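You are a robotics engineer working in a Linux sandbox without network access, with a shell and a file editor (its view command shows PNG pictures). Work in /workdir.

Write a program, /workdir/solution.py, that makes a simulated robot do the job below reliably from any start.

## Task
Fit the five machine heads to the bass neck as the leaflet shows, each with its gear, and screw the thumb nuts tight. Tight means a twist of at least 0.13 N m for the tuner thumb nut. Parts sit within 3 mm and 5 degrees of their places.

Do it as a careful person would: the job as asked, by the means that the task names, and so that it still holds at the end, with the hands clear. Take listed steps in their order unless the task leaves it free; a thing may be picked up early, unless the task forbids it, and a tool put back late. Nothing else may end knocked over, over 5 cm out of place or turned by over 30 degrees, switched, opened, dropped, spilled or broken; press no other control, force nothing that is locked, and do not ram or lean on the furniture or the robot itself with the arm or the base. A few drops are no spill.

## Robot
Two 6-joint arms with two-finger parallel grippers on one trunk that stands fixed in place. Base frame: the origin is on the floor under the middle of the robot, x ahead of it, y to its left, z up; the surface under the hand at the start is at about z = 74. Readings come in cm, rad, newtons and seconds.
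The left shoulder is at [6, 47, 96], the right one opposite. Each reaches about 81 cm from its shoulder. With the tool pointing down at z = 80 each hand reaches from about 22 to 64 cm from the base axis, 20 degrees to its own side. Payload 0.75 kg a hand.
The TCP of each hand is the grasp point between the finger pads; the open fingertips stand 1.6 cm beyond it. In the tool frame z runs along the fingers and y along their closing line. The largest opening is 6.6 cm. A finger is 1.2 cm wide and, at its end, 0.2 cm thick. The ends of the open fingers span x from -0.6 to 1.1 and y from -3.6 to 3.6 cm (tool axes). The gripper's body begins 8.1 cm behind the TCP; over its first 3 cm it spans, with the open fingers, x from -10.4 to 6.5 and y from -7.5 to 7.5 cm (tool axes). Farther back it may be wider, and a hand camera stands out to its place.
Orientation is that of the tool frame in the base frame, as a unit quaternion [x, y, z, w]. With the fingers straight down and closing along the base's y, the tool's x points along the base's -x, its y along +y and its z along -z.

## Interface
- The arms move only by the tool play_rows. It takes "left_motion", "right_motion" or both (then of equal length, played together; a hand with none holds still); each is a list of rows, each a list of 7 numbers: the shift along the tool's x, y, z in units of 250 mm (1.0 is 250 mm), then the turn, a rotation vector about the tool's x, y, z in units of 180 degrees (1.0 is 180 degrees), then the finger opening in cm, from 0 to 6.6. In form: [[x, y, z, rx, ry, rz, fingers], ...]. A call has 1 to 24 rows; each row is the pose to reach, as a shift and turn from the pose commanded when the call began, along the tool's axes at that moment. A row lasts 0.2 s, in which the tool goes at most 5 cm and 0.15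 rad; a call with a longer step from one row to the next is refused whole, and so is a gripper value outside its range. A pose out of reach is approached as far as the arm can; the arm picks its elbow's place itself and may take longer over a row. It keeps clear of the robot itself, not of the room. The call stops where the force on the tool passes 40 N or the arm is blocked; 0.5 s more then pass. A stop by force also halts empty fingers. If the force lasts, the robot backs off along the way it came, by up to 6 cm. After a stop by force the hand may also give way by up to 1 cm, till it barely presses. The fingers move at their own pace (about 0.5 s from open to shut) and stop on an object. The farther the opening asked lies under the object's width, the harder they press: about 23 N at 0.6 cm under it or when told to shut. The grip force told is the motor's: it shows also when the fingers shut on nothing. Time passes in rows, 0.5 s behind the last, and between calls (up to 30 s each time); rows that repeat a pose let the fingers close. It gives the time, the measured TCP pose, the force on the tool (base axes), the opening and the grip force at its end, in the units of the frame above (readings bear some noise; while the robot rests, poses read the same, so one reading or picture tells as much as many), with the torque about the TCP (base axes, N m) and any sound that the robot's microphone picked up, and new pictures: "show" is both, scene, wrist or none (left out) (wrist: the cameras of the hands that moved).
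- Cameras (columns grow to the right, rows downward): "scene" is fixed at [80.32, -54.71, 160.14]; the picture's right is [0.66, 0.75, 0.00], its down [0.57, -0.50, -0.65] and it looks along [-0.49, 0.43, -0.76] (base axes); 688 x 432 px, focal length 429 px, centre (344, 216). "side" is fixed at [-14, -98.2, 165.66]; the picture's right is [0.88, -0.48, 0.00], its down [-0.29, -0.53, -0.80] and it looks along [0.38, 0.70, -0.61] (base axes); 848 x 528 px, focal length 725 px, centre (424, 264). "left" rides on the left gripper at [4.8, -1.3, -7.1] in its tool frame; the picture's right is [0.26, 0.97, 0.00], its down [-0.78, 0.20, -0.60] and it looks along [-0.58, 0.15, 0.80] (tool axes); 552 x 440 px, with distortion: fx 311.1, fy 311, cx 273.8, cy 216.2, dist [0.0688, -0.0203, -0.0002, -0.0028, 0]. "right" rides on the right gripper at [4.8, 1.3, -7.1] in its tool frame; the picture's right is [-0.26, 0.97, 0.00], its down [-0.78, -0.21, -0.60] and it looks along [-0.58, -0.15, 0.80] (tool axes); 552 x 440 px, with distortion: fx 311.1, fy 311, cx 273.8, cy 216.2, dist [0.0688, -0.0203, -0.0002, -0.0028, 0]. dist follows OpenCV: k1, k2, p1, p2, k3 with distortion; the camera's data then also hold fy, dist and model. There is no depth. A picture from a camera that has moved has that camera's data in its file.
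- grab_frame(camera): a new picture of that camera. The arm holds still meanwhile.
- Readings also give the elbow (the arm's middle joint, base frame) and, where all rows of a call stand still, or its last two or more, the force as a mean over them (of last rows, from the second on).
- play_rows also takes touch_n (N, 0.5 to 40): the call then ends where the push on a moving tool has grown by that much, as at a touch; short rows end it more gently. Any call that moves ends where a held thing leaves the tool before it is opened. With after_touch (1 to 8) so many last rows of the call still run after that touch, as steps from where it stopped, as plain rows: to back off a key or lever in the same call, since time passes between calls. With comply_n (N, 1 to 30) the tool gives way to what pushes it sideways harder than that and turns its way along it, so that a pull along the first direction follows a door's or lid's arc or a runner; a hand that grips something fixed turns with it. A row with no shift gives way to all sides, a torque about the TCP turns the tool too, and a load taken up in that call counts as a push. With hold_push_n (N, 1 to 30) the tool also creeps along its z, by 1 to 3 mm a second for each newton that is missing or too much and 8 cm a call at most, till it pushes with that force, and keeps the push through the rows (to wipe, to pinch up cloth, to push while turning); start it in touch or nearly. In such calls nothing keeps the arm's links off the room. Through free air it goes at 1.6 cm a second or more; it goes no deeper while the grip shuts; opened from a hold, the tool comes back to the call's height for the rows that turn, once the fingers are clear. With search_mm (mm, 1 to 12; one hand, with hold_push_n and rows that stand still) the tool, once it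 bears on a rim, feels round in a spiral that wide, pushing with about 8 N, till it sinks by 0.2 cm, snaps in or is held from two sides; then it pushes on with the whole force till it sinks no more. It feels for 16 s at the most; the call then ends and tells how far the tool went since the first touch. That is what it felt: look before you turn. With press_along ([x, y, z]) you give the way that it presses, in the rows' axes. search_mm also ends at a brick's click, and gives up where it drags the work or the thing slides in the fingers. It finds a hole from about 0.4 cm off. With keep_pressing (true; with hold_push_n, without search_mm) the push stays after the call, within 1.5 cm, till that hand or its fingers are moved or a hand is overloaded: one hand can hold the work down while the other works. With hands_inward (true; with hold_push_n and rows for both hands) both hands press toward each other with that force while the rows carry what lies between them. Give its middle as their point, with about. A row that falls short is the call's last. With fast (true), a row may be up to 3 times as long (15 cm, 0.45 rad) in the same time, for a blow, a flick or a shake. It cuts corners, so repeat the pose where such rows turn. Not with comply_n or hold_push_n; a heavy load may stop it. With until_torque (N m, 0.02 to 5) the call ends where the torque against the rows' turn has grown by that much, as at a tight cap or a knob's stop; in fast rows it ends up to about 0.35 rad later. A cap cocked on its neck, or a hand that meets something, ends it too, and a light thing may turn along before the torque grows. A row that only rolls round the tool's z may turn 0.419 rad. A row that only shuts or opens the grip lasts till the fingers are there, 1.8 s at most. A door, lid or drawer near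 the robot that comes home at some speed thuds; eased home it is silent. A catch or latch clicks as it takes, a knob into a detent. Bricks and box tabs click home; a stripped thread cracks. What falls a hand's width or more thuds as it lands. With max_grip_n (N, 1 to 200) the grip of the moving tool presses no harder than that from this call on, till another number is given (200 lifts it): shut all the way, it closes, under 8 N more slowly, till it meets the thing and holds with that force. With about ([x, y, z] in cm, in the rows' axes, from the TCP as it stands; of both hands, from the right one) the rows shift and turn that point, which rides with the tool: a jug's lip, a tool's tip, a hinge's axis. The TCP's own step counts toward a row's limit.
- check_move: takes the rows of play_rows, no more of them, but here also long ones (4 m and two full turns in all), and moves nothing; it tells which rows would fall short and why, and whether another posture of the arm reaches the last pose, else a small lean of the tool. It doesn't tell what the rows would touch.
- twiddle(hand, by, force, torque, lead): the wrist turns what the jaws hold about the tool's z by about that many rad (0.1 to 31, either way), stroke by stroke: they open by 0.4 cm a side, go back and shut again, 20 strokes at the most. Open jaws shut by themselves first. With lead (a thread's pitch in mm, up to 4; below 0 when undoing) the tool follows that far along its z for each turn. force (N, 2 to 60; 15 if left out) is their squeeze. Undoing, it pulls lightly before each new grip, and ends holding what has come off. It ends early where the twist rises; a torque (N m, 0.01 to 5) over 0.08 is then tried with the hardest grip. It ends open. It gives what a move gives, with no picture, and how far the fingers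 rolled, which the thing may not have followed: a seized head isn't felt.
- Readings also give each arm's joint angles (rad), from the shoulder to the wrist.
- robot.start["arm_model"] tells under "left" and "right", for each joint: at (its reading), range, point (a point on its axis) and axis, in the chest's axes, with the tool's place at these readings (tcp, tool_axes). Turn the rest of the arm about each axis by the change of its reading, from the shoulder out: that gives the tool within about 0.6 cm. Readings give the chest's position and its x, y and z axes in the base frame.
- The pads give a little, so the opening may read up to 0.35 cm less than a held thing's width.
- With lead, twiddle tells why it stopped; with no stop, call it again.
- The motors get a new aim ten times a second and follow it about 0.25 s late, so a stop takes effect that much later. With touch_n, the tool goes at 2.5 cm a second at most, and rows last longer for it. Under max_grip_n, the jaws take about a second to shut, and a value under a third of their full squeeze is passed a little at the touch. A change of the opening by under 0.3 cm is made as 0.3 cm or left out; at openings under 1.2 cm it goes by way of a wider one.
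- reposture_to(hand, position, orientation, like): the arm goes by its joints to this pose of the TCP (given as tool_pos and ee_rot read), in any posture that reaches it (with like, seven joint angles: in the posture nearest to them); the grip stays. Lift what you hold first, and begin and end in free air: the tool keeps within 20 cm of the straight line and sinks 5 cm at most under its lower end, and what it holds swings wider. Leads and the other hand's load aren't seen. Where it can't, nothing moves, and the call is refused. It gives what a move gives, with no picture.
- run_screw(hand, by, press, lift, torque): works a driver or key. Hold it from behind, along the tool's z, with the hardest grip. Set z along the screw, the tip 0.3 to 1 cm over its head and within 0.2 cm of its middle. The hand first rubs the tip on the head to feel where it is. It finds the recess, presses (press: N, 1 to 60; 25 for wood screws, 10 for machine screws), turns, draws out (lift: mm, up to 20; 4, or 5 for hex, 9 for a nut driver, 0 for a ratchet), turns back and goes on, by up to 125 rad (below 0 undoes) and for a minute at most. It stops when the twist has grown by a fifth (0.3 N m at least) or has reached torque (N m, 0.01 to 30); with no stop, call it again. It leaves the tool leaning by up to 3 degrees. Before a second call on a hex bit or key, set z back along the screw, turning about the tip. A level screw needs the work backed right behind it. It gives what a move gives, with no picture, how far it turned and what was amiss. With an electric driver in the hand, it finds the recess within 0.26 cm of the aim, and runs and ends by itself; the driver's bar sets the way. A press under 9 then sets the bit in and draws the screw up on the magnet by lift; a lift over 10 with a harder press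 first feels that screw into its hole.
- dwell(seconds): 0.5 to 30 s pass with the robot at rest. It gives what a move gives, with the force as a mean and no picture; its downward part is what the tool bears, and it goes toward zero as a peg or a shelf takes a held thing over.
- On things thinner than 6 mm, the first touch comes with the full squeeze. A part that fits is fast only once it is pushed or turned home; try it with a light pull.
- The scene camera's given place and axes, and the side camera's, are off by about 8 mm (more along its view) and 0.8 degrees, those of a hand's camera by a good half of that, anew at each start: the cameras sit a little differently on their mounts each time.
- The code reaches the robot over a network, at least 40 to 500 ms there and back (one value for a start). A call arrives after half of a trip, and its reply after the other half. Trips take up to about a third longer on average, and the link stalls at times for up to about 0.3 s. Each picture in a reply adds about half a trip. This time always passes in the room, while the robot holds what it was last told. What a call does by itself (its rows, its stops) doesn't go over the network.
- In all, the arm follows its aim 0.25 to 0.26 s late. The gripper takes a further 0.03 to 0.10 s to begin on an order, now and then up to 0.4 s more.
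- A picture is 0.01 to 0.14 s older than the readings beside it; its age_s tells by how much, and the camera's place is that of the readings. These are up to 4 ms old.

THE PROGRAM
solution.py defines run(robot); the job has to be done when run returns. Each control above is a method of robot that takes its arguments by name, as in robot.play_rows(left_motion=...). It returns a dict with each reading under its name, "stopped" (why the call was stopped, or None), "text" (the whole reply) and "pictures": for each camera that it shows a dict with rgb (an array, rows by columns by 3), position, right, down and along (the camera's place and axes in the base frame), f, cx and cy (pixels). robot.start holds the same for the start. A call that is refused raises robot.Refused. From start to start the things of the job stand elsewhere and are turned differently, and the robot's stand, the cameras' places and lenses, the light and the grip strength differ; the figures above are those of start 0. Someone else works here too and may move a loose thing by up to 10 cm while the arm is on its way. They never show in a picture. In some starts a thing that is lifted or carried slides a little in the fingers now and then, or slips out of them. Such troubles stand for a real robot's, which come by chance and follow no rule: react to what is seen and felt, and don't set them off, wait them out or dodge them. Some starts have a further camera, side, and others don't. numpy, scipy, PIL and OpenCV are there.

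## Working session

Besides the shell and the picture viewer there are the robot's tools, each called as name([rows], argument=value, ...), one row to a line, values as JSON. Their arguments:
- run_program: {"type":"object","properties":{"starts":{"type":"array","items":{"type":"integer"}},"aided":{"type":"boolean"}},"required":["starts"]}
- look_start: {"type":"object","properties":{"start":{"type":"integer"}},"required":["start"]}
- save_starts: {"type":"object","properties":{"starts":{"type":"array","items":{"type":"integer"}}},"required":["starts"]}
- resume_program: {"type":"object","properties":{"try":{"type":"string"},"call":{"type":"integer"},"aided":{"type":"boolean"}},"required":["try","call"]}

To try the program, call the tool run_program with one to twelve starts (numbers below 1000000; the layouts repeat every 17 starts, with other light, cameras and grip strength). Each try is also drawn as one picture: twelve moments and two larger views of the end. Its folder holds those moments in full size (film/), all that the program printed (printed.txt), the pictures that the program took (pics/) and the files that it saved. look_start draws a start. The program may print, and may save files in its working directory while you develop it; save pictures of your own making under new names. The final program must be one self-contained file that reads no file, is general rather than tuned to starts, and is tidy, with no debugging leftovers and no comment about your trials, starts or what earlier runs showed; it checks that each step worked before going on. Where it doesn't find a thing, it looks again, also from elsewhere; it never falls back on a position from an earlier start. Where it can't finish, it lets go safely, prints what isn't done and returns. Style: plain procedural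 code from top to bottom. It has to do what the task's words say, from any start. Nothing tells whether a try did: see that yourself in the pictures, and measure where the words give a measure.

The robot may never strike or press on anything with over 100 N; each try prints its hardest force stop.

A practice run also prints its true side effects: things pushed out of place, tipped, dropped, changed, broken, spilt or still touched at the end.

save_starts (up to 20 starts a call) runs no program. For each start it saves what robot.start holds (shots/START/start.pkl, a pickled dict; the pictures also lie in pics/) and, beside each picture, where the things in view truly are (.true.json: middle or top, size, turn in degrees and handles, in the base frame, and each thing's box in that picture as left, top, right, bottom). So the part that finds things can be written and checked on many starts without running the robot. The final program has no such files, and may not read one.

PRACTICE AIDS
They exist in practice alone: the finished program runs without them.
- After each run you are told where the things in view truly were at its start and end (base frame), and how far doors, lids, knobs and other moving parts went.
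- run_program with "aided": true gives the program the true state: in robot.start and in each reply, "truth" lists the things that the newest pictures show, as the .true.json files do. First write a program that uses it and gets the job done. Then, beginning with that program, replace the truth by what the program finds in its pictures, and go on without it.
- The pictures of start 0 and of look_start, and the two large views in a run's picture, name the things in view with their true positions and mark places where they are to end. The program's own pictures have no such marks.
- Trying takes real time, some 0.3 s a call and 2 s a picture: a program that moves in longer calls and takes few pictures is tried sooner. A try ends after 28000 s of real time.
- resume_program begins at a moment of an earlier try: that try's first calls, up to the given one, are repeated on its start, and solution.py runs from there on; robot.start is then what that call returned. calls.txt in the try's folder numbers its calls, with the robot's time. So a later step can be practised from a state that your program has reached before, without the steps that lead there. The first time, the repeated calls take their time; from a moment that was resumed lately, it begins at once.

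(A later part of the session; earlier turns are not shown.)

View /workdir/runs/002_start1/pics/000_scene.png

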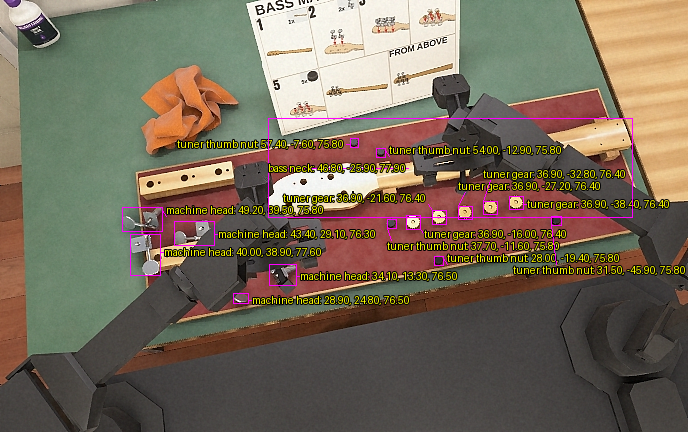

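View /workdir/runs/002_start1/pics/000_side.png

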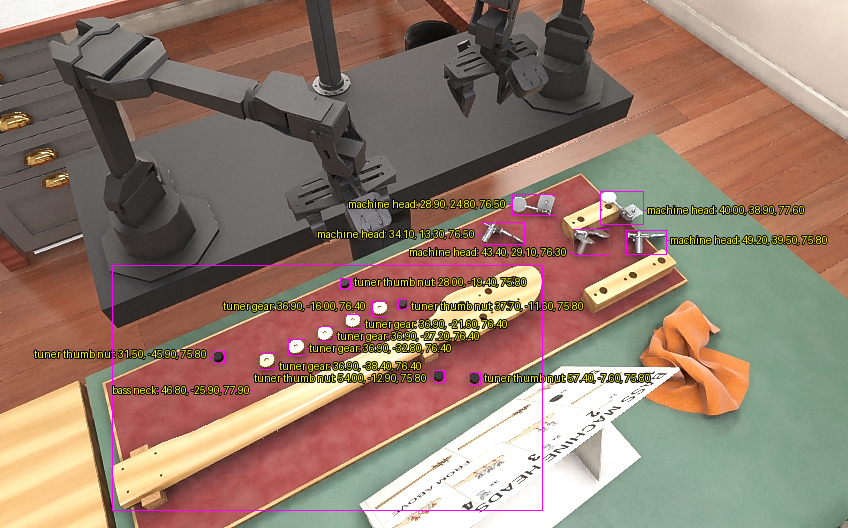

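```bash
cd /workdir; mkdir -p v; python3 -c "
import json,glob,pickle,numpy as np
from PIL import Image
for s in range(17):
    st=pickle.load(open(f'shots/{s}/start.pkl','rb'))
    print('START',s,list(st['pictures']),st['left_tool_pos'],st['right_tool_pos'],st['chest position'],st['arm_model']['left']['point'][1], 'scene',st['pictures']['scene']['position'],st['pictures']['scene']['f'],st['pictures']['scene']['rgb'].shape,st['pictures']['left']['f'])
    seen={}
    for f in glob.glob(f'shots/{s}/pics/*.true.json'):
        for t in json.load(open(f))['things']:
            seen[(t['name'],tuple(t['centre']))]=t
    for k in sorted(seen):
        t=seen[k]; print('   ',t['name'],t['centre'],t['size'],t['yaw'],t['tilt'],{a:b for a,b in t.items() if a not in('name','centre','size','yaw','tilt','box','foot_top_z')})
"
```

```text
START 0 ['scene', 'right', 'left', 'side'] [33.99, 9.72, 101.56] [35.8, -21.56, 101.75] [0.0, 0.01, 96.0] [6.0, 47.0, 0.0] scene [ 80.32 -54.71 160.14] 429.0 (432, 688, 3) 311.1
    machine head [34.3, 33.2, 75.6] [5.1, 8.4, 4.8] -36.0 26 {}
    machine head [34.9, 2.4, 76.5] [5.1, 8.4, 4.8] -120.0 58 {}
    machine head [37.0, 16.7, 76.5] [5.1, 8.4, 4.8] 176.0 58 {}
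    machine head [43.2, 39.9, 75.2] [5.1, 8.4, 4.8] 135.0 58 {}
    machine head [50.1, 26.8, 76.5] [5.1, 8.4, 4.8] 110.0 58 {}
    neck work board [43.1, -17.5, 76.3] [106.0, 34.0, 4.7] -90.0 0 {}
    tuner gear [36.9, -43.4, 76.4] [2.7, 2.7, 0.7] -90.0 0 {}
    tuner gear [36.9, -37.8, 76.4] [2.7, 2.7, 0.7] -90.0 0 {}
    tuner gear [36.9, -32.2, 76.4] [2.7, 2.7, 0.7] -90.0 0 {}
    tuner gear [36.9, -26.6, 76.4] [2.7, 2.7, 0.7] -90.0 0 {}
    tuner gear [36.9, -21.0, 76.4] [2.7, 2.7, 0.7] -90.0 0 {}
    tuner thumb nut [29.3, -8.7, 75.8] [1.8, 1.8, 1.1] 109.0 0 {}
    tuner thumb nut [36.4, -9.4, 75.8] [1.8, 1.8, 1.1] -165.0 0 {}
    tuner thumb nut [43.0, -35.1, 75.8] [1.8, 1.8, 1.1] -118.0 0 {}
    tuner thumb nut [43.1, -48.1, 75.8] [1.8, 1.8, 1.1] -50.0 0 {}
    tuner thumb nut [53.8, -21.8, 75.8] [1.8, 1.8, 1.1] 47.0 0 {}
START 1 ['scene', 'right', 'left', 'side'] [26.95, 10.67, 106.51] [37.06, -19.29, 102.81] [-0.01, -0.01, 95.99] [6.0, 47.0, 0.0] scene [ 10.09   3.63 183.44] 534.2 (432, 688, 3) 311.1
    bass neck [46.8, -25.9, 77.9] [79.2, 9.5, 2.5] -90.0 0 {}
    machine head [28.9, 24.8, 76.5] [5.1, 8.4, 4.8] -52.0 58 {}
    machine head [34.1, 13.3, 76.5] [5.1, 8.4, 4.8] 101.0 58 {}
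    machine head [40.0, 38.9, 77.6] [5.1, 8.4, 4.8] -88.0 3 {}
    machine head [43.4, 29.1, 76.3] [5.1, 8.4, 4.8] 175.0 30 {}
    machine head [49.2, 39.5, 75.8] [5.1, 8.4, 4.8] 169.0 57 {}
    tuner gear [36.9, -38.4, 76.4] [2.7, 2.7, 0.7] -90.0 0 {}
    tuner gear [36.9, -32.8, 76.4] [2.7, 2.7, 0.7] -90.0 0 {}
    tuner gear [36.9, -27.2, 76.4] [2.7, 2.7, 0.7] -90.0 0 {}
    tuner gear [36.9, -21.6, 76.4] [2.7, 2.7, 0.7] -90.0 0 {}
    tuner gear [36.9, -16.0, 76.4] [2.7, 2.7, 0.7] -90.0 0 {}
    tuner thumb nut [28.0, -19.4, 75.8] [1.8, 1.8, 1.1] -179.0 0 {}
    tuner thumb nut [31.5, -45.9, 75.8] [1.8, 1.8, 1.1] 30.0 0 {}
    tuner thumb nut [37.7, -11.6, 75.8] [1.8, 1.8, 1.1] 51.0 0 {}
    tuner thumb nut [54.0, -12.9, 75.8] [1.8, 1.8, 1.1] -73.0 0 {}
    tuner thumb nut [57.4, -7.6, 75.8] [1.8, 1.8, 1.1] 101.0 0 {}
START 2 ['scene', 'right', 'left', 'side'] [34.71, 6.27, 102.54] [30.9, -17.26, 108.37] [0.0, 0.01, 96.0] [6.0, 47.0, 0.0] scene [ 84.29 -97.   169.59] 593.5 (432, 688, 3) 311.1
    machine head [35.8, 6.5, 76.5] [5.1, 8.4, 4.8] 160.0 58 {}
    machine head [37.7, 37.5, 75.8] [5.1, 8.4, 4.8] 79.0 78 {}
    machine head [38.0, 14.0, 76.5] [5.1, 8.4, 4.8] -95.0 58 {}
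    machine head [54.2, 17.0, 76.5] [5.1, 8.4, 4.8] -10.0 58 {}
    machine head [54.8, 42.5, 75.2] [5.1, 8.4, 4.8] 97.0 58 {}
    neck work board [48.1, -17.5, 76.3] [106.0, 34.0, 4.7] -90.0 0 {}
    tuner gear [41.9, -43.4, 76.4] [2.7, 2.7, 0.7] -90.0 0 {}
    tuner gear [41.9, -37.8, 76.4] [2.7, 2.7, 0.7] -90.0 0 {}
    tuner gear [41.9, -32.2, 76.4] [2.7, 2.7, 0.7] -90.0 0 {}
    tuner gear [41.9, -26.6, 76.4] [2.7, 2.7, 0.7] -90.0 0 {}
    tuner gear [41.9, -21.0, 76.4] [2.7, 2.7, 0.7] -90.0 0 {}
    tuner thumb nut [29.7, -26.8, 74.5] [1.8, 1.8, 1.1] 162.0 0 {}
    tuner thumb nut [42.5, -13.6, 75.8] [1.8, 1.8, 1.1] -162.0 0 {}
    tuner thumb nut [47.5, -17.1, 75.8] [1.8, 1.8, 1.1] -91.0 0 {}
    tuner thumb nut [47.7, -46.8, 75.8] [1.8, 1.8, 1.1] 28.0 0 {}
    tuner thumb nut [60.1, -23.3, 75.8] [1.8, 1.8, 1.1] 166.0 0 {}
START 3 ['scene', 'right', 'left', 'side'] [28.69, 3.38, 103.29] [34.23, -23.98, 106.93] [-0.0, 0.0, 95.99] [6.0, 47.0, 0.0] scene [ 90.54 -56.43 164.46] 426.0 (432, 688, 3) 311.1
    machine head [35.9, -10.2, 76.5] [5.1, 8.4, 4.8] -151.0 58 {}
    machine head [39.3, 35.9, 75.2] [5.1, 8.4, 4.8] 49.0 58 {}
    machine head [57.4, 11.0, 77.9] [5.1, 8.4, 4.8] -90.0 0 {}
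    machine head [57.4, 18.2, 77.9] [5.1, 8.4, 4.8] -90.0 0 {}
    machine head [60.0, 33.4, 75.1] [5.1, 8.4, 4.8] -103.0 45 {}
    neck work board [48.1, -22.5, 76.3] [106.0, 34.0, 4.7] -90.0 0 {}
    tuner gear [41.9, -48.4, 76.4] [2.7, 2.7, 0.7] -90.0 0 {}
    tuner gear [41.9, -42.8, 76.4] [2.7, 2.7, 0.7] -90.0 0 {}
    tuner gear [41.9, -37.2, 76.4] [2.7, 2.7, 0.7] -90.0 0 {}
    tuner gear [41.9, -31.6, 76.4] [2.7, 2.7, 0.7] -90.0 0 {}
    tuner gear [41.9, -26.0, 76.4] [2.7, 2.7, 0.7] -90.0 0 {}
    tuner thumb nut [29.5, -39.0, 74.5] [1.8, 1.8, 1.1] 41.0 0 {}
    tuner thumb nut [35.7, -45.7, 75.8] [1.8, 1.8, 1.1] 98.0 0 {}
    tuner thumb nut [42.2, -17.8, 75.8] [1.8, 1.8, 1.1] -64.0 0 {}
    tuner thumb nut [47.6, -28.2, 75.8] [1.8, 1.8, 1.1] 107.0 0 {}
    tuner thumb nut [59.7, -29.1, 75.8] [1.8, 1.8, 1.1] -138.0 0 {}
START 4 ['scene', 'right', 'left', 'side'] [31.94, 15.28, 104.25] [32.83, -12.98, 105.53] [-0.01, -0.01, 95.99] [6.0, 47.0, 0.0] scene [ 75.43  13.55 179.27] 552.7 (432, 688, 3) 311.1
    bass neck [51.8, -20.9, 77.9] [79.2, 9.5, 2.5] -90.0 0 {}
    machine head [33.0, 41.9, 75.8] [5.1, 8.4, 4.8] -131.0 57 {}
    machine head [34.0, 12.4, 76.5] [5.1, 8.4, 4.8] 88.0 59 {}
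    machine head [34.0, 30.3, 76.5] [5.1, 8.4, 4.8] 102.0 60 {}
    machine head [56.4, 47.1, 75.0] [5.1, 8.4, 4.8] -118.0 29 {}
    machine head [57.3, 33.3, 77.6] [5.1, 8.4, 4.8] 83.0 3 {}
    tuner gear [41.9, -33.4, 76.4] [2.7, 2.7, 0.7] -90.0 0 {}
    tuner gear [41.9, -27.8, 76.4] [2.7, 2.7, 0.7] -90.0 0 {}
    tuner gear [41.9, -22.2, 76.4] [2.7, 2.7, 0.7] -90.0 0 {}
    tuner gear [41.9, -16.6, 76.4] [2.7, 2.7, 0.7] -90.0 0 {}
    tuner gear [41.9, -11.0, 76.4] [2.7, 2.7, 0.7] -90.0 0 {}
    tuner thumb nut [34.3, 1.0, 75.8] [1.8, 1.8, 1.1] -166.0 0 {}
    tuner thumb nut [35.8, -27.0, 75.8] [1.8, 1.8, 1.1] 139.0 0 {}
    tuner thumb nut [40.9, -5.1, 75.8] [1.8, 1.8, 1.1] -99.0 0 {}
    tuner thumb nut [41.9, -37.7, 75.8] [1.8, 1.8, 1.1] 153.0 0 {}
    tuner thumb nut [47.7, -14.9, 75.8] [1.8, 1.8, 1.1] 33.0 0 {}
START 5 ['scene', 'right', 'left', 'side'] [33.72, 10.4, 98.23] [32.96, -12.79, 104.72] [-0.0, -0.01, 96.02] [6.0, 47.0, 0.0] scene [  16.13 -105.45  165.92] 593.5 (432, 688, 3) 311.1
    machine head [22.3, 6.4, 75.8] [5.1, 8.4, 4.8] -121.0 57 {}
    machine head [33.2, 47.3, 75.2] [5.1, 8.4, 4.8] 74.0 58 {}
    machine head [36.8, 23.4, 76.5] [5.1, 8.4, 4.8] -111.0 58 {}
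    machine head [48.3, 23.0, 77.8] [5.1, 8.4, 4.8] 135.0 9 {}
    machine head [50.9, 43.9, 75.1] [5.1, 8.4, 4.8] -163.0 40 {}
    neck work board [38.1, -12.5, 76.3] [106.0, 34.0, 4.7] -90.0 0 {}
    tuner gear [31.9, -38.4, 76.4] [2.7, 2.7, 0.7] -90.0 0 {}
    tuner gear [31.9, -32.8, 76.4] [2.7, 2.7, 0.7] -90.0 0 {}
    tuner gear [31.9, -27.2, 76.4] [2.7, 2.7, 0.7] -90.0 0 {}
    tuner gear [31.9, -21.6, 76.4] [2.7, 2.7, 0.7] -90.0 0 {}
    tuner gear [31.9, -16.0, 76.4] [2.7, 2.7, 0.7] -90.0 0 {}
    tuner thumb nut [26.4, -14.4, 75.8] [1.8, 1.8, 1.1] 69.0 0 {}
    tuner thumb nut [27.0, -5.8, 75.8] [1.8, 1.8, 1.1] 24.0 0 {}
    tuner thumb nut [28.0, -40.3, 75.8] [1.8, 1.8, 1.1] -95.0 0 {}
    tuner thumb nut [36.9, -22.9, 75.8] [1.8, 1.8, 1.1] -174.0 0 {}
    tuner thumb nut [47.4, -12.4, 75.8] [1.8, 1.8, 1.1] -123.0 0 {}
START 6 ['scene', 'right', 'left', 'side'] [33.73, 10.42, 98.23] [36.78, -19.72, 102.18] [0.02, -0.01, 96.0] [6.0, 47.0, 0.0] scene [ 21.67 -82.28 148.02] 423.0 (432, 688, 3) 311.1
    machine head [33.5, 11.0, 76.5] [5.1, 8.4, 4.8] 128.0 61 {}
    machine head [37.8, 24.3, 76.5] [5.1, 8.4, 4.8] -122.0 58 {}
    machine head [40.1, 39.3, 75.1] [5.1, 8.4, 4.8] -129.0 41 {}
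    machine head [50.9, 22.4, 76.5] [5.1, 8.4, 4.8] 179.0 58 {}
    machine head [59.8, 35.4, 77.5] [5.1, 8.4, 4.8] -56.0 64 {}
    neck work board [48.1, -17.5, 76.3] [106.0, 34.0, 4.7] -90.0 0 {}
    tuner gear [41.9, -43.4, 76.4] [2.7, 2.7, 0.7] -90.0 0 {}
    tuner gear [41.9, -37.8, 76.4] [2.7, 2.7, 0.7] -90.0 0 {}
    tuner gear [41.9, -32.2, 76.4] [2.7, 2.7, 0.7] -90.0 0 {}
    tuner gear [41.9, -26.6, 76.4] [2.7, 2.7, 0.7] -90.0 0 {}
    tuner gear [41.9, -21.0, 76.4] [2.7, 2.7, 0.7] -90.0 0 {}
    tuner thumb nut [29.9, -38.2, 74.5] [1.8, 1.8, 1.1] 15.0 0 {}
    tuner thumb nut [36.1, -48.1, 75.8] [1.8, 1.8, 1.1] 105.0 0 {}
    tuner thumb nut [40.9, -11.9, 75.8] [1.8, 1.8, 1.1] 49.0 0 {}
    tuner thumb nut [56.0, -20.6, 75.8] [1.8, 1.8, 1.1] -19.0 0 {}
    tuner thumb nut [57.0, -24.4, 75.8] [1.8, 1.8, 1.1] 122.0 0 {}
START 7 ['scene', 'right', 'left', 'side'] [33.61, 10.89, 98.23] [35.49, -22.01, 100.77] [-0.01, -0.0, 96.0] [6.0, 47.0, 0.0] scene [  40.65 -112.23  160.48] 590.1 (432, 688, 3) 311.1
    bass neck [56.8, -25.9, 77.9] [79.2, 9.5, 2.5] -90.0 0 {}
    machine head [35.2, 25.8, 75.8] [5.1, 8.4, 4.8] 147.0 78 {}
    machine head [46.3, 37.3, 77.6] [5.1, 8.4, 4.8] 58.0 3 {}
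    machine head [56.5, 40.7, 75.7] [5.1, 8.4, 4.8] -108.0 35 {}
    machine head [62.4, 28.2, 77.9] [5.1, 8.4, 4.8] -90.0 0 {}
    machine head [65.1, 18.8, 77.8] [5.1, 8.4, 4.8] 95.0 8 {}
    tuner gear [46.9, -38.4, 76.4] [2.7, 2.7, 0.7] -90.0 0 {}
    tuner gear [46.9, -32.8, 76.4] [2.7, 2.7, 0.7] -90.0 0 {}
    tuner gear [46.9, -27.2, 76.4] [2.7, 2.7, 0.7] -90.0 0 {}
    tuner gear [46.9, -21.6, 76.4] [2.7, 2.7, 0.7] -90.0 0 {}
    tuner gear [46.9, -16.0, 76.4] [2.7, 2.7, 0.7] -90.0 0 {}
    tuner thumb nut [48.2, -46.1, 75.8] [1.8, 1.8, 1.1] 124.0 0 {}
    tuner thumb nut [49.5, -9.4, 75.8] [1.8, 1.8, 1.1] 64.0 0 {}
    tuner thumb nut [51.2, -5.8, 75.8] [1.8, 1.8, 1.1] -107.0 0 {}
    tuner thumb nut [52.1, -19.7, 75.8] [1.8, 1.8, 1.1] 111.0 0 {}
    tuner thumb nut [53.4, -29.5, 75.8] [1.8, 1.8, 1.1] 171.0 0 {}
START 8 ['scene', 'right', 'left', 'side'] [28.48, 5.34, 104.86] [36.83, -19.71, 103.47] [0.02, -0.02, 96.0] [6.0, 47.0, 0.0] scene [ 64.8    0.42 186.61] 541.0 (432, 688, 3) 311.1
    machine head [33.4, 3.2, 75.7] [5.1, 8.4, 4.8] 56.0 35 {}
    machine head [38.8, 19.5, 76.3] [5.1, 8.4, 4.8] -22.0 30 {}
    machine head [39.9, 35.9, 75.8] [5.1, 8.4, 4.8] 171.0 57 {}
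    machine head [56.5, 33.3, 75.5] [5.1, 8.4, 4.8] -19.0 19 {}
    machine head [57.4, 23.3, 77.9] [5.1, 8.4, 4.8] -90.0 0 {}
    neck work board [48.1, -17.5, 76.3] [106.0, 34.0, 4.7] -90.0 0 {}
    tuner gear [41.9, -43.4, 76.4] [2.7, 2.7, 0.7] -90.0 0 {}
    tuner gear [41.9, -37.8, 76.4] [2.7, 2.7, 0.7] -90.0 0 {}
    tuner gear [41.9, -32.2, 76.4] [2.7, 2.7, 0.7] -90.0 0 {}
    tuner gear [41.9, -26.6, 76.4] [2.7, 2.7, 0.7] -90.0 0 {}
    tuner gear [41.9, -21.0, 76.4] [2.7, 2.7, 0.7] -90.0 0 {}
    tuner thumb nut [33.0, -6.6, 75.8] [1.8, 1.8, 1.1] 35.0 0 {}
    tuner thumb nut [38.5, -13.2, 75.8] [1.8, 1.8, 1.1] 59.0 0 {}
    tuner thumb nut [42.9, -48.7, 75.8] [1.8, 1.8, 1.1] 35.0 0 {}
    tuner thumb nut [45.1, -7.1, 75.8] [1.8, 1.8, 1.1] 87.0 0 {}
    tuner thumb nut [58.9, -17.8, 75.8] [1.8, 1.8, 1.1] 148.0 0 {}
START 9 ['scene', 'right', 'left', 'side'] [32.17, 14.68, 102.01] [32.59, -13.62, 105.19] [0.0, -0.01, 96.02] [6.0, 47.0, 0.0] scene [ 87.39 -62.74 149.05] 474.9 (432, 688, 3) 311.1
    machine head [40.8, 21.9, 76.5] [5.1, 8.4, 4.8] -149.0 58 {}
    machine head [44.0, 46.0, 75.2] [5.1, 8.4, 4.8] 58.0 58 {}
    machine head [57.4, 21.0, 77.9] [5.1, 8.4, 4.8] -90.0 0 {}
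    machine head [57.4, 28.2, 77.9] [5.1, 8.4, 4.8] -90.0 0 {}
    machine head [62.2, 44.7, 75.2] [5.1, 8.4, 4.8] 29.0 58 {}
    neck work board [48.1, -12.5, 76.3] [106.0, 34.0, 4.7] -90.0 0 {}
    tuner gear [41.9, -38.4, 76.4] [2.7, 2.7, 0.7] -90.0 0 {}
    tuner gear [41.9, -32.8, 76.4] [2.7, 2.7, 0.7] -90.0 0 {}
    tuner gear [41.9, -27.2, 76.4] [2.7, 2.7, 0.7] -90.0 0 {}
    tuner gear [41.9, -21.6, 76.4] [2.7, 2.7, 0.7] -90.0 0 {}
    tuner gear [41.9, -16.0, 76.4] [2.7, 2.7, 0.7] -90.0 0 {}
    tuner thumb nut [37.8, -45.0, 75.8] [1.8, 1.8, 1.1] 66.0 0 {}
    tuner thumb nut [41.3, -2.0, 75.8] [1.8, 1.8, 1.1] 147.0 0 {}
    tuner thumb nut [43.1, -10.2, 75.8] [1.8, 1.8, 1.1] -81.0 0 {}
    tuner thumb nut [56.3, -27.4, 75.8] [1.8, 1.8, 1.1] -75.0 0 {}
    tuner thumb nut [59.9, -5.3, 75.8] [1.8, 1.8, 1.1] -117.0 0 {}
START 10 ['scene', 'right', 'left', 'side'] [31.61, 15.94, 108.67] [32.1, -14.76, 104.25] [-0.02, -0.0, 96.0] [6.0, 47.0, 0.0] scene [  81.75 -101.63  156.77] 593.5 (432, 688, 3) 311.1
    bass neck [51.8, -20.9, 77.9] [79.2, 9.5, 2.5] -90.0 0 {}
    machine head [32.5, 10.7, 75.8] [5.1, 8.4, 4.8] -126.0 57 {}
    machine head [34.9, 31.3, 76.5] [5.1, 8.4, 4.8] -54.0 58 {}
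    machine head [45.7, 49.6, 75.2] [5.1, 8.4, 4.8] 148.0 58 {}
    machine head [56.2, 23.7, 77.6] [5.1, 8.4, 4.8] 95.0 3 {}
    machine head [57.6, 49.7, 75.2] [5.1, 8.4, 4.8] 123.0 58 {}
    tuner gear [41.9, -33.4, 76.4] [2.7, 2.7, 0.7] -90.0 0 {}
    tuner gear [41.9, -27.8, 76.4] [2.7, 2.7, 0.7] -90.0 0 {}
    tuner gear [41.9, -22.2, 76.4] [2.7, 2.7, 0.7] -90.0 0 {}
    tuner gear [41.9, -16.6, 76.4] [2.7, 2.7, 0.7] -90.0 0 {}
    tuner gear [41.9, -11.0, 76.4] [2.7, 2.7, 0.7] -90.0 0 {}
    tuner thumb nut [29.6, -4.5, 74.5] [1.8, 1.8, 1.1] 60.0 0 {}
    tuner thumb nut [29.9, 2.6, 74.8] [1.8, 1.8, 1.1] -94.0 90 {}
    tuner thumb nut [31.9, -20.9, 75.8] [1.8, 1.8, 1.1] 47.0 0 {}
    tuner thumb nut [32.1, -40.3, 75.8] [1.8, 1.8, 1.1] -61.0 0 {}
    tuner thumb nut [59.0, -6.9, 75.8] [1.8, 1.8, 1.1] -168.0 0 {}
START 11 ['scene', 'right', 'left', 'side'] [33.44, 11.25, 98.25] [35.48, -22.06, 105.64] [0.01, 0.0, 96.01] [6.0, 47.0, 0.0] scene [ 90.78 -57.17 152.16] 473.7 (432, 688, 3) 311.1
    bass neck [51.8, -30.9, 77.9] [79.2, 9.5, 2.5] -90.0 0 {}
    machine head [35.4, 15.2, 76.5] [5.1, 8.4, 4.8] 176.0 58 {}
    machine head [36.1, 2.8, 76.5] [5.1, 8.4, 4.8] 42.0 58 {}
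    machine head [48.7, 37.5, 75.8] [5.1, 8.4, 4.8] 164.0 60 {}
    machine head [56.2, 20.6, 76.5] [5.1, 8.4, 4.8] 131.0 58 {}
    machine head [58.3, 38.5, 75.0] [5.1, 8.4, 4.8] -142.0 39 {}
    tuner gear [41.9, -43.4, 76.4] [2.7, 2.7, 0.7] -90.0 0 {}
    tuner gear [41.9, -37.8, 76.4] [2.7, 2.7, 0.7] -90.0 0 {}
    tuner gear [41.9, -32.2, 76.4] [2.7, 2.7, 0.7] -90.0 0 {}
    tuner gear [41.9, -26.6, 76.4] [2.7, 2.7, 0.7] -90.0 0 {}
    tuner gear [41.9, -21.0, 76.4] [2.7, 2.7, 0.7] -90.0 0 {}
    tuner thumb nut [31.9, -24.1, 75.8] [1.8, 1.8, 1.1] 167.0 0 {}
    tuner thumb nut [41.1, -11.7, 75.8] [1.8, 1.8, 1.1] 43.0 0 {}
    tuner thumb nut [45.7, -42.8, 75.8] [1.8, 1.8, 1.1] -156.0 0 {}
    tuner thumb nut [46.5, -29.1, 75.8] [1.8, 1.8, 1.1] 78.0 0 {}
    tuner thumb nut [58.3, -18.1, 75.8] [1.8, 1.8, 1.1] 56.0 0 {}
START 12 ['scene', 'right', 'left', 'side'] [34.03, 9.55, 102.89] [36.76, -19.83, 103.39] [-0.01, -0.01, 96.0] [6.0, 47.0, 0.0] scene [  7.7  -57.84 156.4 ] 410.8 (432, 688, 3) 311.1
    machine head [39.7, 15.3, 75.8] [5.1, 8.4, 4.8] 133.0 78 {}
    machine head [43.4, 25.4, 75.7] [5.1, 8.4, 4.8] 58.0 35 {}
    machine head [48.4, 9.7, 76.5] [5.1, 8.4, 4.8] 156.0 58 {}
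    machine head [52.9, 37.4, 75.2] [5.1, 8.4, 4.8] 47.0 58 {}
    machine head [69.2, 42.3, 75.2] [5.1, 8.4, 4.8] 17.0 58 {}
    neck work board [58.1, -17.5, 76.3] [106.0, 34.0, 4.7] -90.0 0 {}
    tuner gear [51.9, -43.4, 76.4] [2.7, 2.7, 0.7] -90.0 0 {}
    tuner gear [51.9, -37.8, 76.4] [2.7, 2.7, 0.7] -90.0 0 {}
    tuner gear [51.9, -32.2, 76.4] [2.7, 2.7, 0.7] -90.0 0 {}
    tuner gear [51.9, -26.6, 76.4] [2.7, 2.7, 0.7] -90.0 0 {}
    tuner gear [51.9, -21.0, 76.4] [2.7, 2.7, 0.7] -90.0 0 {}
    tuner thumb nut [41.8, -30.8, 75.8] [1.8, 1.8, 1.1] -133.0 0 {}
    tuner thumb nut [42.6, -35.2, 75.8] [1.8, 1.8, 1.1] -13.0 0 {}
    tuner thumb nut [44.7, -48.7, 75.8] [1.8, 1.8, 1.1] -107.0 0 {}
    tuner thumb nut [55.8, -23.3, 75.8] [1.8, 1.8, 1.1] -131.0 0 {}
    tuner thumb nut [68.3, -12.0, 75.8] [1.8, 1.8, 1.1] 106.0 0 {}
START 13 ['scene', 'right', 'left', 'side'] [35.79, 21.62, 105.56] [33.54, -10.95, 104.06] [-0.0, 0.02, 96.01] [6.0, 47.0, 0.0] scene [ 13.25 -72.5  118.14] 507.1 (432, 688, 3) 311.1
    bass neck [46.8, -15.9, 77.9] [79.2, 9.5, 2.5] -90.0 0 {}
    machine head [34.4, 27.8, 76.5] [5.1, 8.4, 4.8] 58.0 58 {}
    machine head [43.8, 54.3, 75.2] [5.1, 8.4, 4.8] 22.0 58 {}
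    machine head [44.8, 42.6, 76.3] [5.1, 8.4, 4.8] 160.0 37 {}
    machine head [52.2, 28.9, 77.6] [5.1, 8.4, 4.8] 94.0 3 {}
    machine head [58.4, 49.4, 75.5] [5.1, 8.4, 4.8] -7.0 55 {}
    tuner gear [36.9, -28.4, 76.4] [2.7, 2.7, 0.7] -90.0 0 {}
    tuner gear [36.9, -22.8, 76.4] [2.7, 2.7, 0.7] -90.0 0 {}
    tuner gear [36.9, -17.2, 76.4] [2.7, 2.7, 0.7] -90.0 0 {}
    tuner gear [36.9, -11.6, 76.4] [2.7, 2.7, 0.7] -90.0 0 {}
    tuner gear [36.9, -6.0, 76.4] [2.7, 2.7, 0.7] -90.0 0 {}
    tuner thumb nut [27.3, -19.5, 75.8] [1.8, 1.8, 1.1] -148.0 0 {}
    tuner thumb nut [27.9, -28.9, 75.8] [1.8, 1.8, 1.1] -15.0 0 {}
    tuner thumb nut [31.6, 2.8, 75.8] [1.8, 1.8, 1.1] -145.0 0 {}
    tuner thumb nut [53.8, -0.9, 75.8] [1.8, 1.8, 1.1] 148.0 0 {}
    tuner thumb nut [56.0, -7.9, 75.8] [1.8, 1.8, 1.1] 78.0 0 {}
START 14 ['scene', 'right', 'left', 'side'] [34.28, 8.45, 101.59] [30.63, -17.77, 108.14] [0.01, 0.01, 96.01] [6.0, 47.0, 0.0] scene [ 40.57 -82.65 139.04] 455.0 (432, 688, 3) 311.1
    machine head [31.0, 34.3, 75.8] [5.1, 8.4, 4.8] -95.0 57 {}
    machine head [37.1, 13.2, 76.5] [5.1, 8.4, 4.8] -155.0 58 {}
    machine head [43.9, 39.9, 77.2] [5.1, 8.4, 4.8] -84.0 18 {}
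    machine head [46.9, 25.5, 77.6] [5.1, 8.4, 4.8] 177.0 3 {}
    machine head [61.6, 26.3, 77.6] [5.1, 8.4, 4.8] -114.0 3 {}
    neck work board [48.1, -12.5, 76.3] [106.0, 34.0, 4.7] -90.0 0 {}
    tuner gear [41.9, -38.4, 76.4] [2.7, 2.7, 0.7] -90.0 0 {}
    tuner gear [41.9, -32.8, 76.4] [2.7, 2.7, 0.7] -90.0 0 {}
    tuner gear [41.9, -27.2, 76.4] [2.7, 2.7, 0.7] -90.0 0 {}
    tuner gear [41.9, -21.6, 76.4] [2.7, 2.7, 0.7] -90.0 0 {}
    tuner gear [41.9, -16.0, 76.4] [2.7, 2.7, 0.7] -90.0 0 {}
    tuner thumb nut [29.7, -14.2, 74.5] [1.8, 1.8, 1.1] 38.0 0 {}
    tuner thumb nut [31.6, -39.9, 75.8] [1.8, 1.8, 1.1] -153.0 0 {}
    tuner thumb nut [34.4, -11.9, 75.8] [1.8, 1.8, 1.1] -94.0 0 {}
    tuner thumb nut [45.7, -16.1, 75.8] [1.8, 1.8, 1.1] -14.0 0 {}
    tuner thumb nut [59.1, -7.3, 75.8] [1.8, 1.8, 1.1] -16.0 0 {}
START 15 ['scene', 'right', 'left', 'side'] [34.6, 7.02, 98.11] [29.63, -19.39, 108.91] [-0.0, -0.0, 96.01] [6.0, 47.0, 0.0] scene [ 11.2  -90.64 109.16] 543.9 (432, 688, 3) 311.1
    machine head [35.5, 14.8, 76.5] [5.1, 8.4, 4.8] -112.0 58 {}
    machine head [44.9, 40.4, 75.2] [5.1, 8.4, 4.8] 39.0 58 {}
    machine head [50.3, 25.5, 76.5] [5.1, 8.4, 4.8] 13.0 58 {}
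    machine head [52.3, 13.0, 76.5] [5.1, 8.4, 4.8] -124.0 58 {}
    machine head [55.8, 39.9, 75.2] [5.1, 8.4, 4.8] 127.0 58 {}
    neck work board [48.1, -17.5, 76.3] [106.0, 34.0, 4.7] -90.0 0 {}
    tuner gear [41.9, -43.4, 76.4] [2.7, 2.7, 0.7] -90.0 0 {}
    tuner gear [41.9, -37.8, 76.4] [2.7, 2.7, 0.7] -90.0 0 {}
    tuner gear [41.9, -32.2, 76.4] [2.7, 2.7, 0.7] -90.0 0 {}
    tuner gear [41.9, -26.6, 76.4] [2.7, 2.7, 0.7] -90.0 0 {}
    tuner gear [41.9, -21.0, 76.4] [2.7, 2.7, 0.7] -90.0 0 {}
    tuner thumb nut [30.3, -37.0, 74.9] [1.8, 1.8, 1.1] -136.0 107 {}
    tuner thumb nut [36.5, -40.0, 75.8] [1.8, 1.8, 1.1] 8.0 0 {}
    tuner thumb nut [38.1, -12.7, 75.8] [1.8, 1.8, 1.1] -115.0 0 {}
    tuner thumb nut [43.2, -10.9, 75.8] [1.8, 1.8, 1.1] -131.0 0 {}
    tuner thumb nut [47.4, -48.5, 75.8] [1.8, 1.8, 1.1] -2.0 0 {}
START 16 ['scene', 'right', 'left', 'side'] [37.13, 19.14, 102.03] [26.1, -12.51, 108.88] [0.01, 0.01, 95.98] [6.0, 47.0, 0.0] scene [-27.58  59.67 194.49] 593.5 (432, 688, 3) 311.1
    machine head [24.4, 29.3, 75.8] [5.1, 8.4, 4.8] 138.0 78 {}
    machine head [30.8, 46.1, 75.8] [5.1, 8.4, 4.8] 56.0 78 {}
    machine head [49.3, 33.4, 77.6] [5.1, 8.4, 4.8] 91.0 4 {}
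    machine head [51.1, 47.6, 75.8] [5.1, 8.4, 4.8] 66.0 78 {}
    machine head [58.6, 20.1, 75.8] [5.1, 8.4, 4.8] 30.0 57 {}
    neck work board [43.1, -7.5, 76.3] [106.0, 34.0, 4.7] -90.0 0 {}
    tuner gear [36.9, -33.4, 76.4] [2.7, 2.7, 0.7] -90.0 0 {}
    tuner gear [36.9, -27.8, 76.4] [2.7, 2.7, 0.7] -90.0 0 {}
    tuner gear [36.9, -22.2, 76.4] [2.7, 2.7, 0.7] -90.0 0 {}
    tuner gear [36.9, -16.6, 76.4] [2.7, 2.7, 0.7] -90.0 0 {}
    tuner gear [36.9, -11.0, 76.4] [2.7, 2.7, 0.7] -90.0 0 {}
    tuner thumb nut [26.4, -13.2, 75.8] [1.8, 1.8, 1.1] -74.0 0 {}
    tuner thumb nut [28.2, -18.0, 75.8] [1.8, 1.8, 1.1] -58.0 0 {}
    tuner thumb nut [32.9, -31.4, 75.8] [1.8, 1.8, 1.1] 73.0 0 {}
    tuner thumb nut [34.8, 0.0, 75.8] [1.8, 1.8, 1.1] 30.0 0 {}
    tuner thumb nut [40.7, -5.1, 75.8] [1.8, 1.8, 1.1] 100.0 0 {}
```

```bash
cd /workdir; python3 -c "
import json,glob,pickle,numpy as np,cv2
from PIL import Image
ims=[]
for s in range(17):
    st=pickle.load(open(f'shots/{s}/start.pkl','rb'))
    ims.append(st['pictures'])
def sheet(cam,name,idx,cols):
    L=[ims[i][cam]['rgb'].copy() for i in idx]
    for i,im in zip(idx,L): cv2.putText(im,str(i),(5,25),0,0.9,(255,255,0),2)
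    while len(L)%cols: L.append(L[0]*0)
    Image.fromarray(np.vstack([np.hstack(L[i:i+cols]) for i in range(0,len(L),cols)])).save(name)
sheet('scene','v/scene_a.png',range(0,9),3)
sheet('scene','v/scene_b.png',range(9,17),3)
sheet('left','v/left_a.png',range(0,9),3)
sheet('left','v/left_b.png',range(9,17),3)
a=ims[0]['side']['rgb'][110:390,500:770]
Image.fromarray(cv2.resize(a,None,fx=4,fy=4,interpolation=cv2.INTER_CUBIC)).save('v/leaf.png')
"
```

```text
(no output)
```

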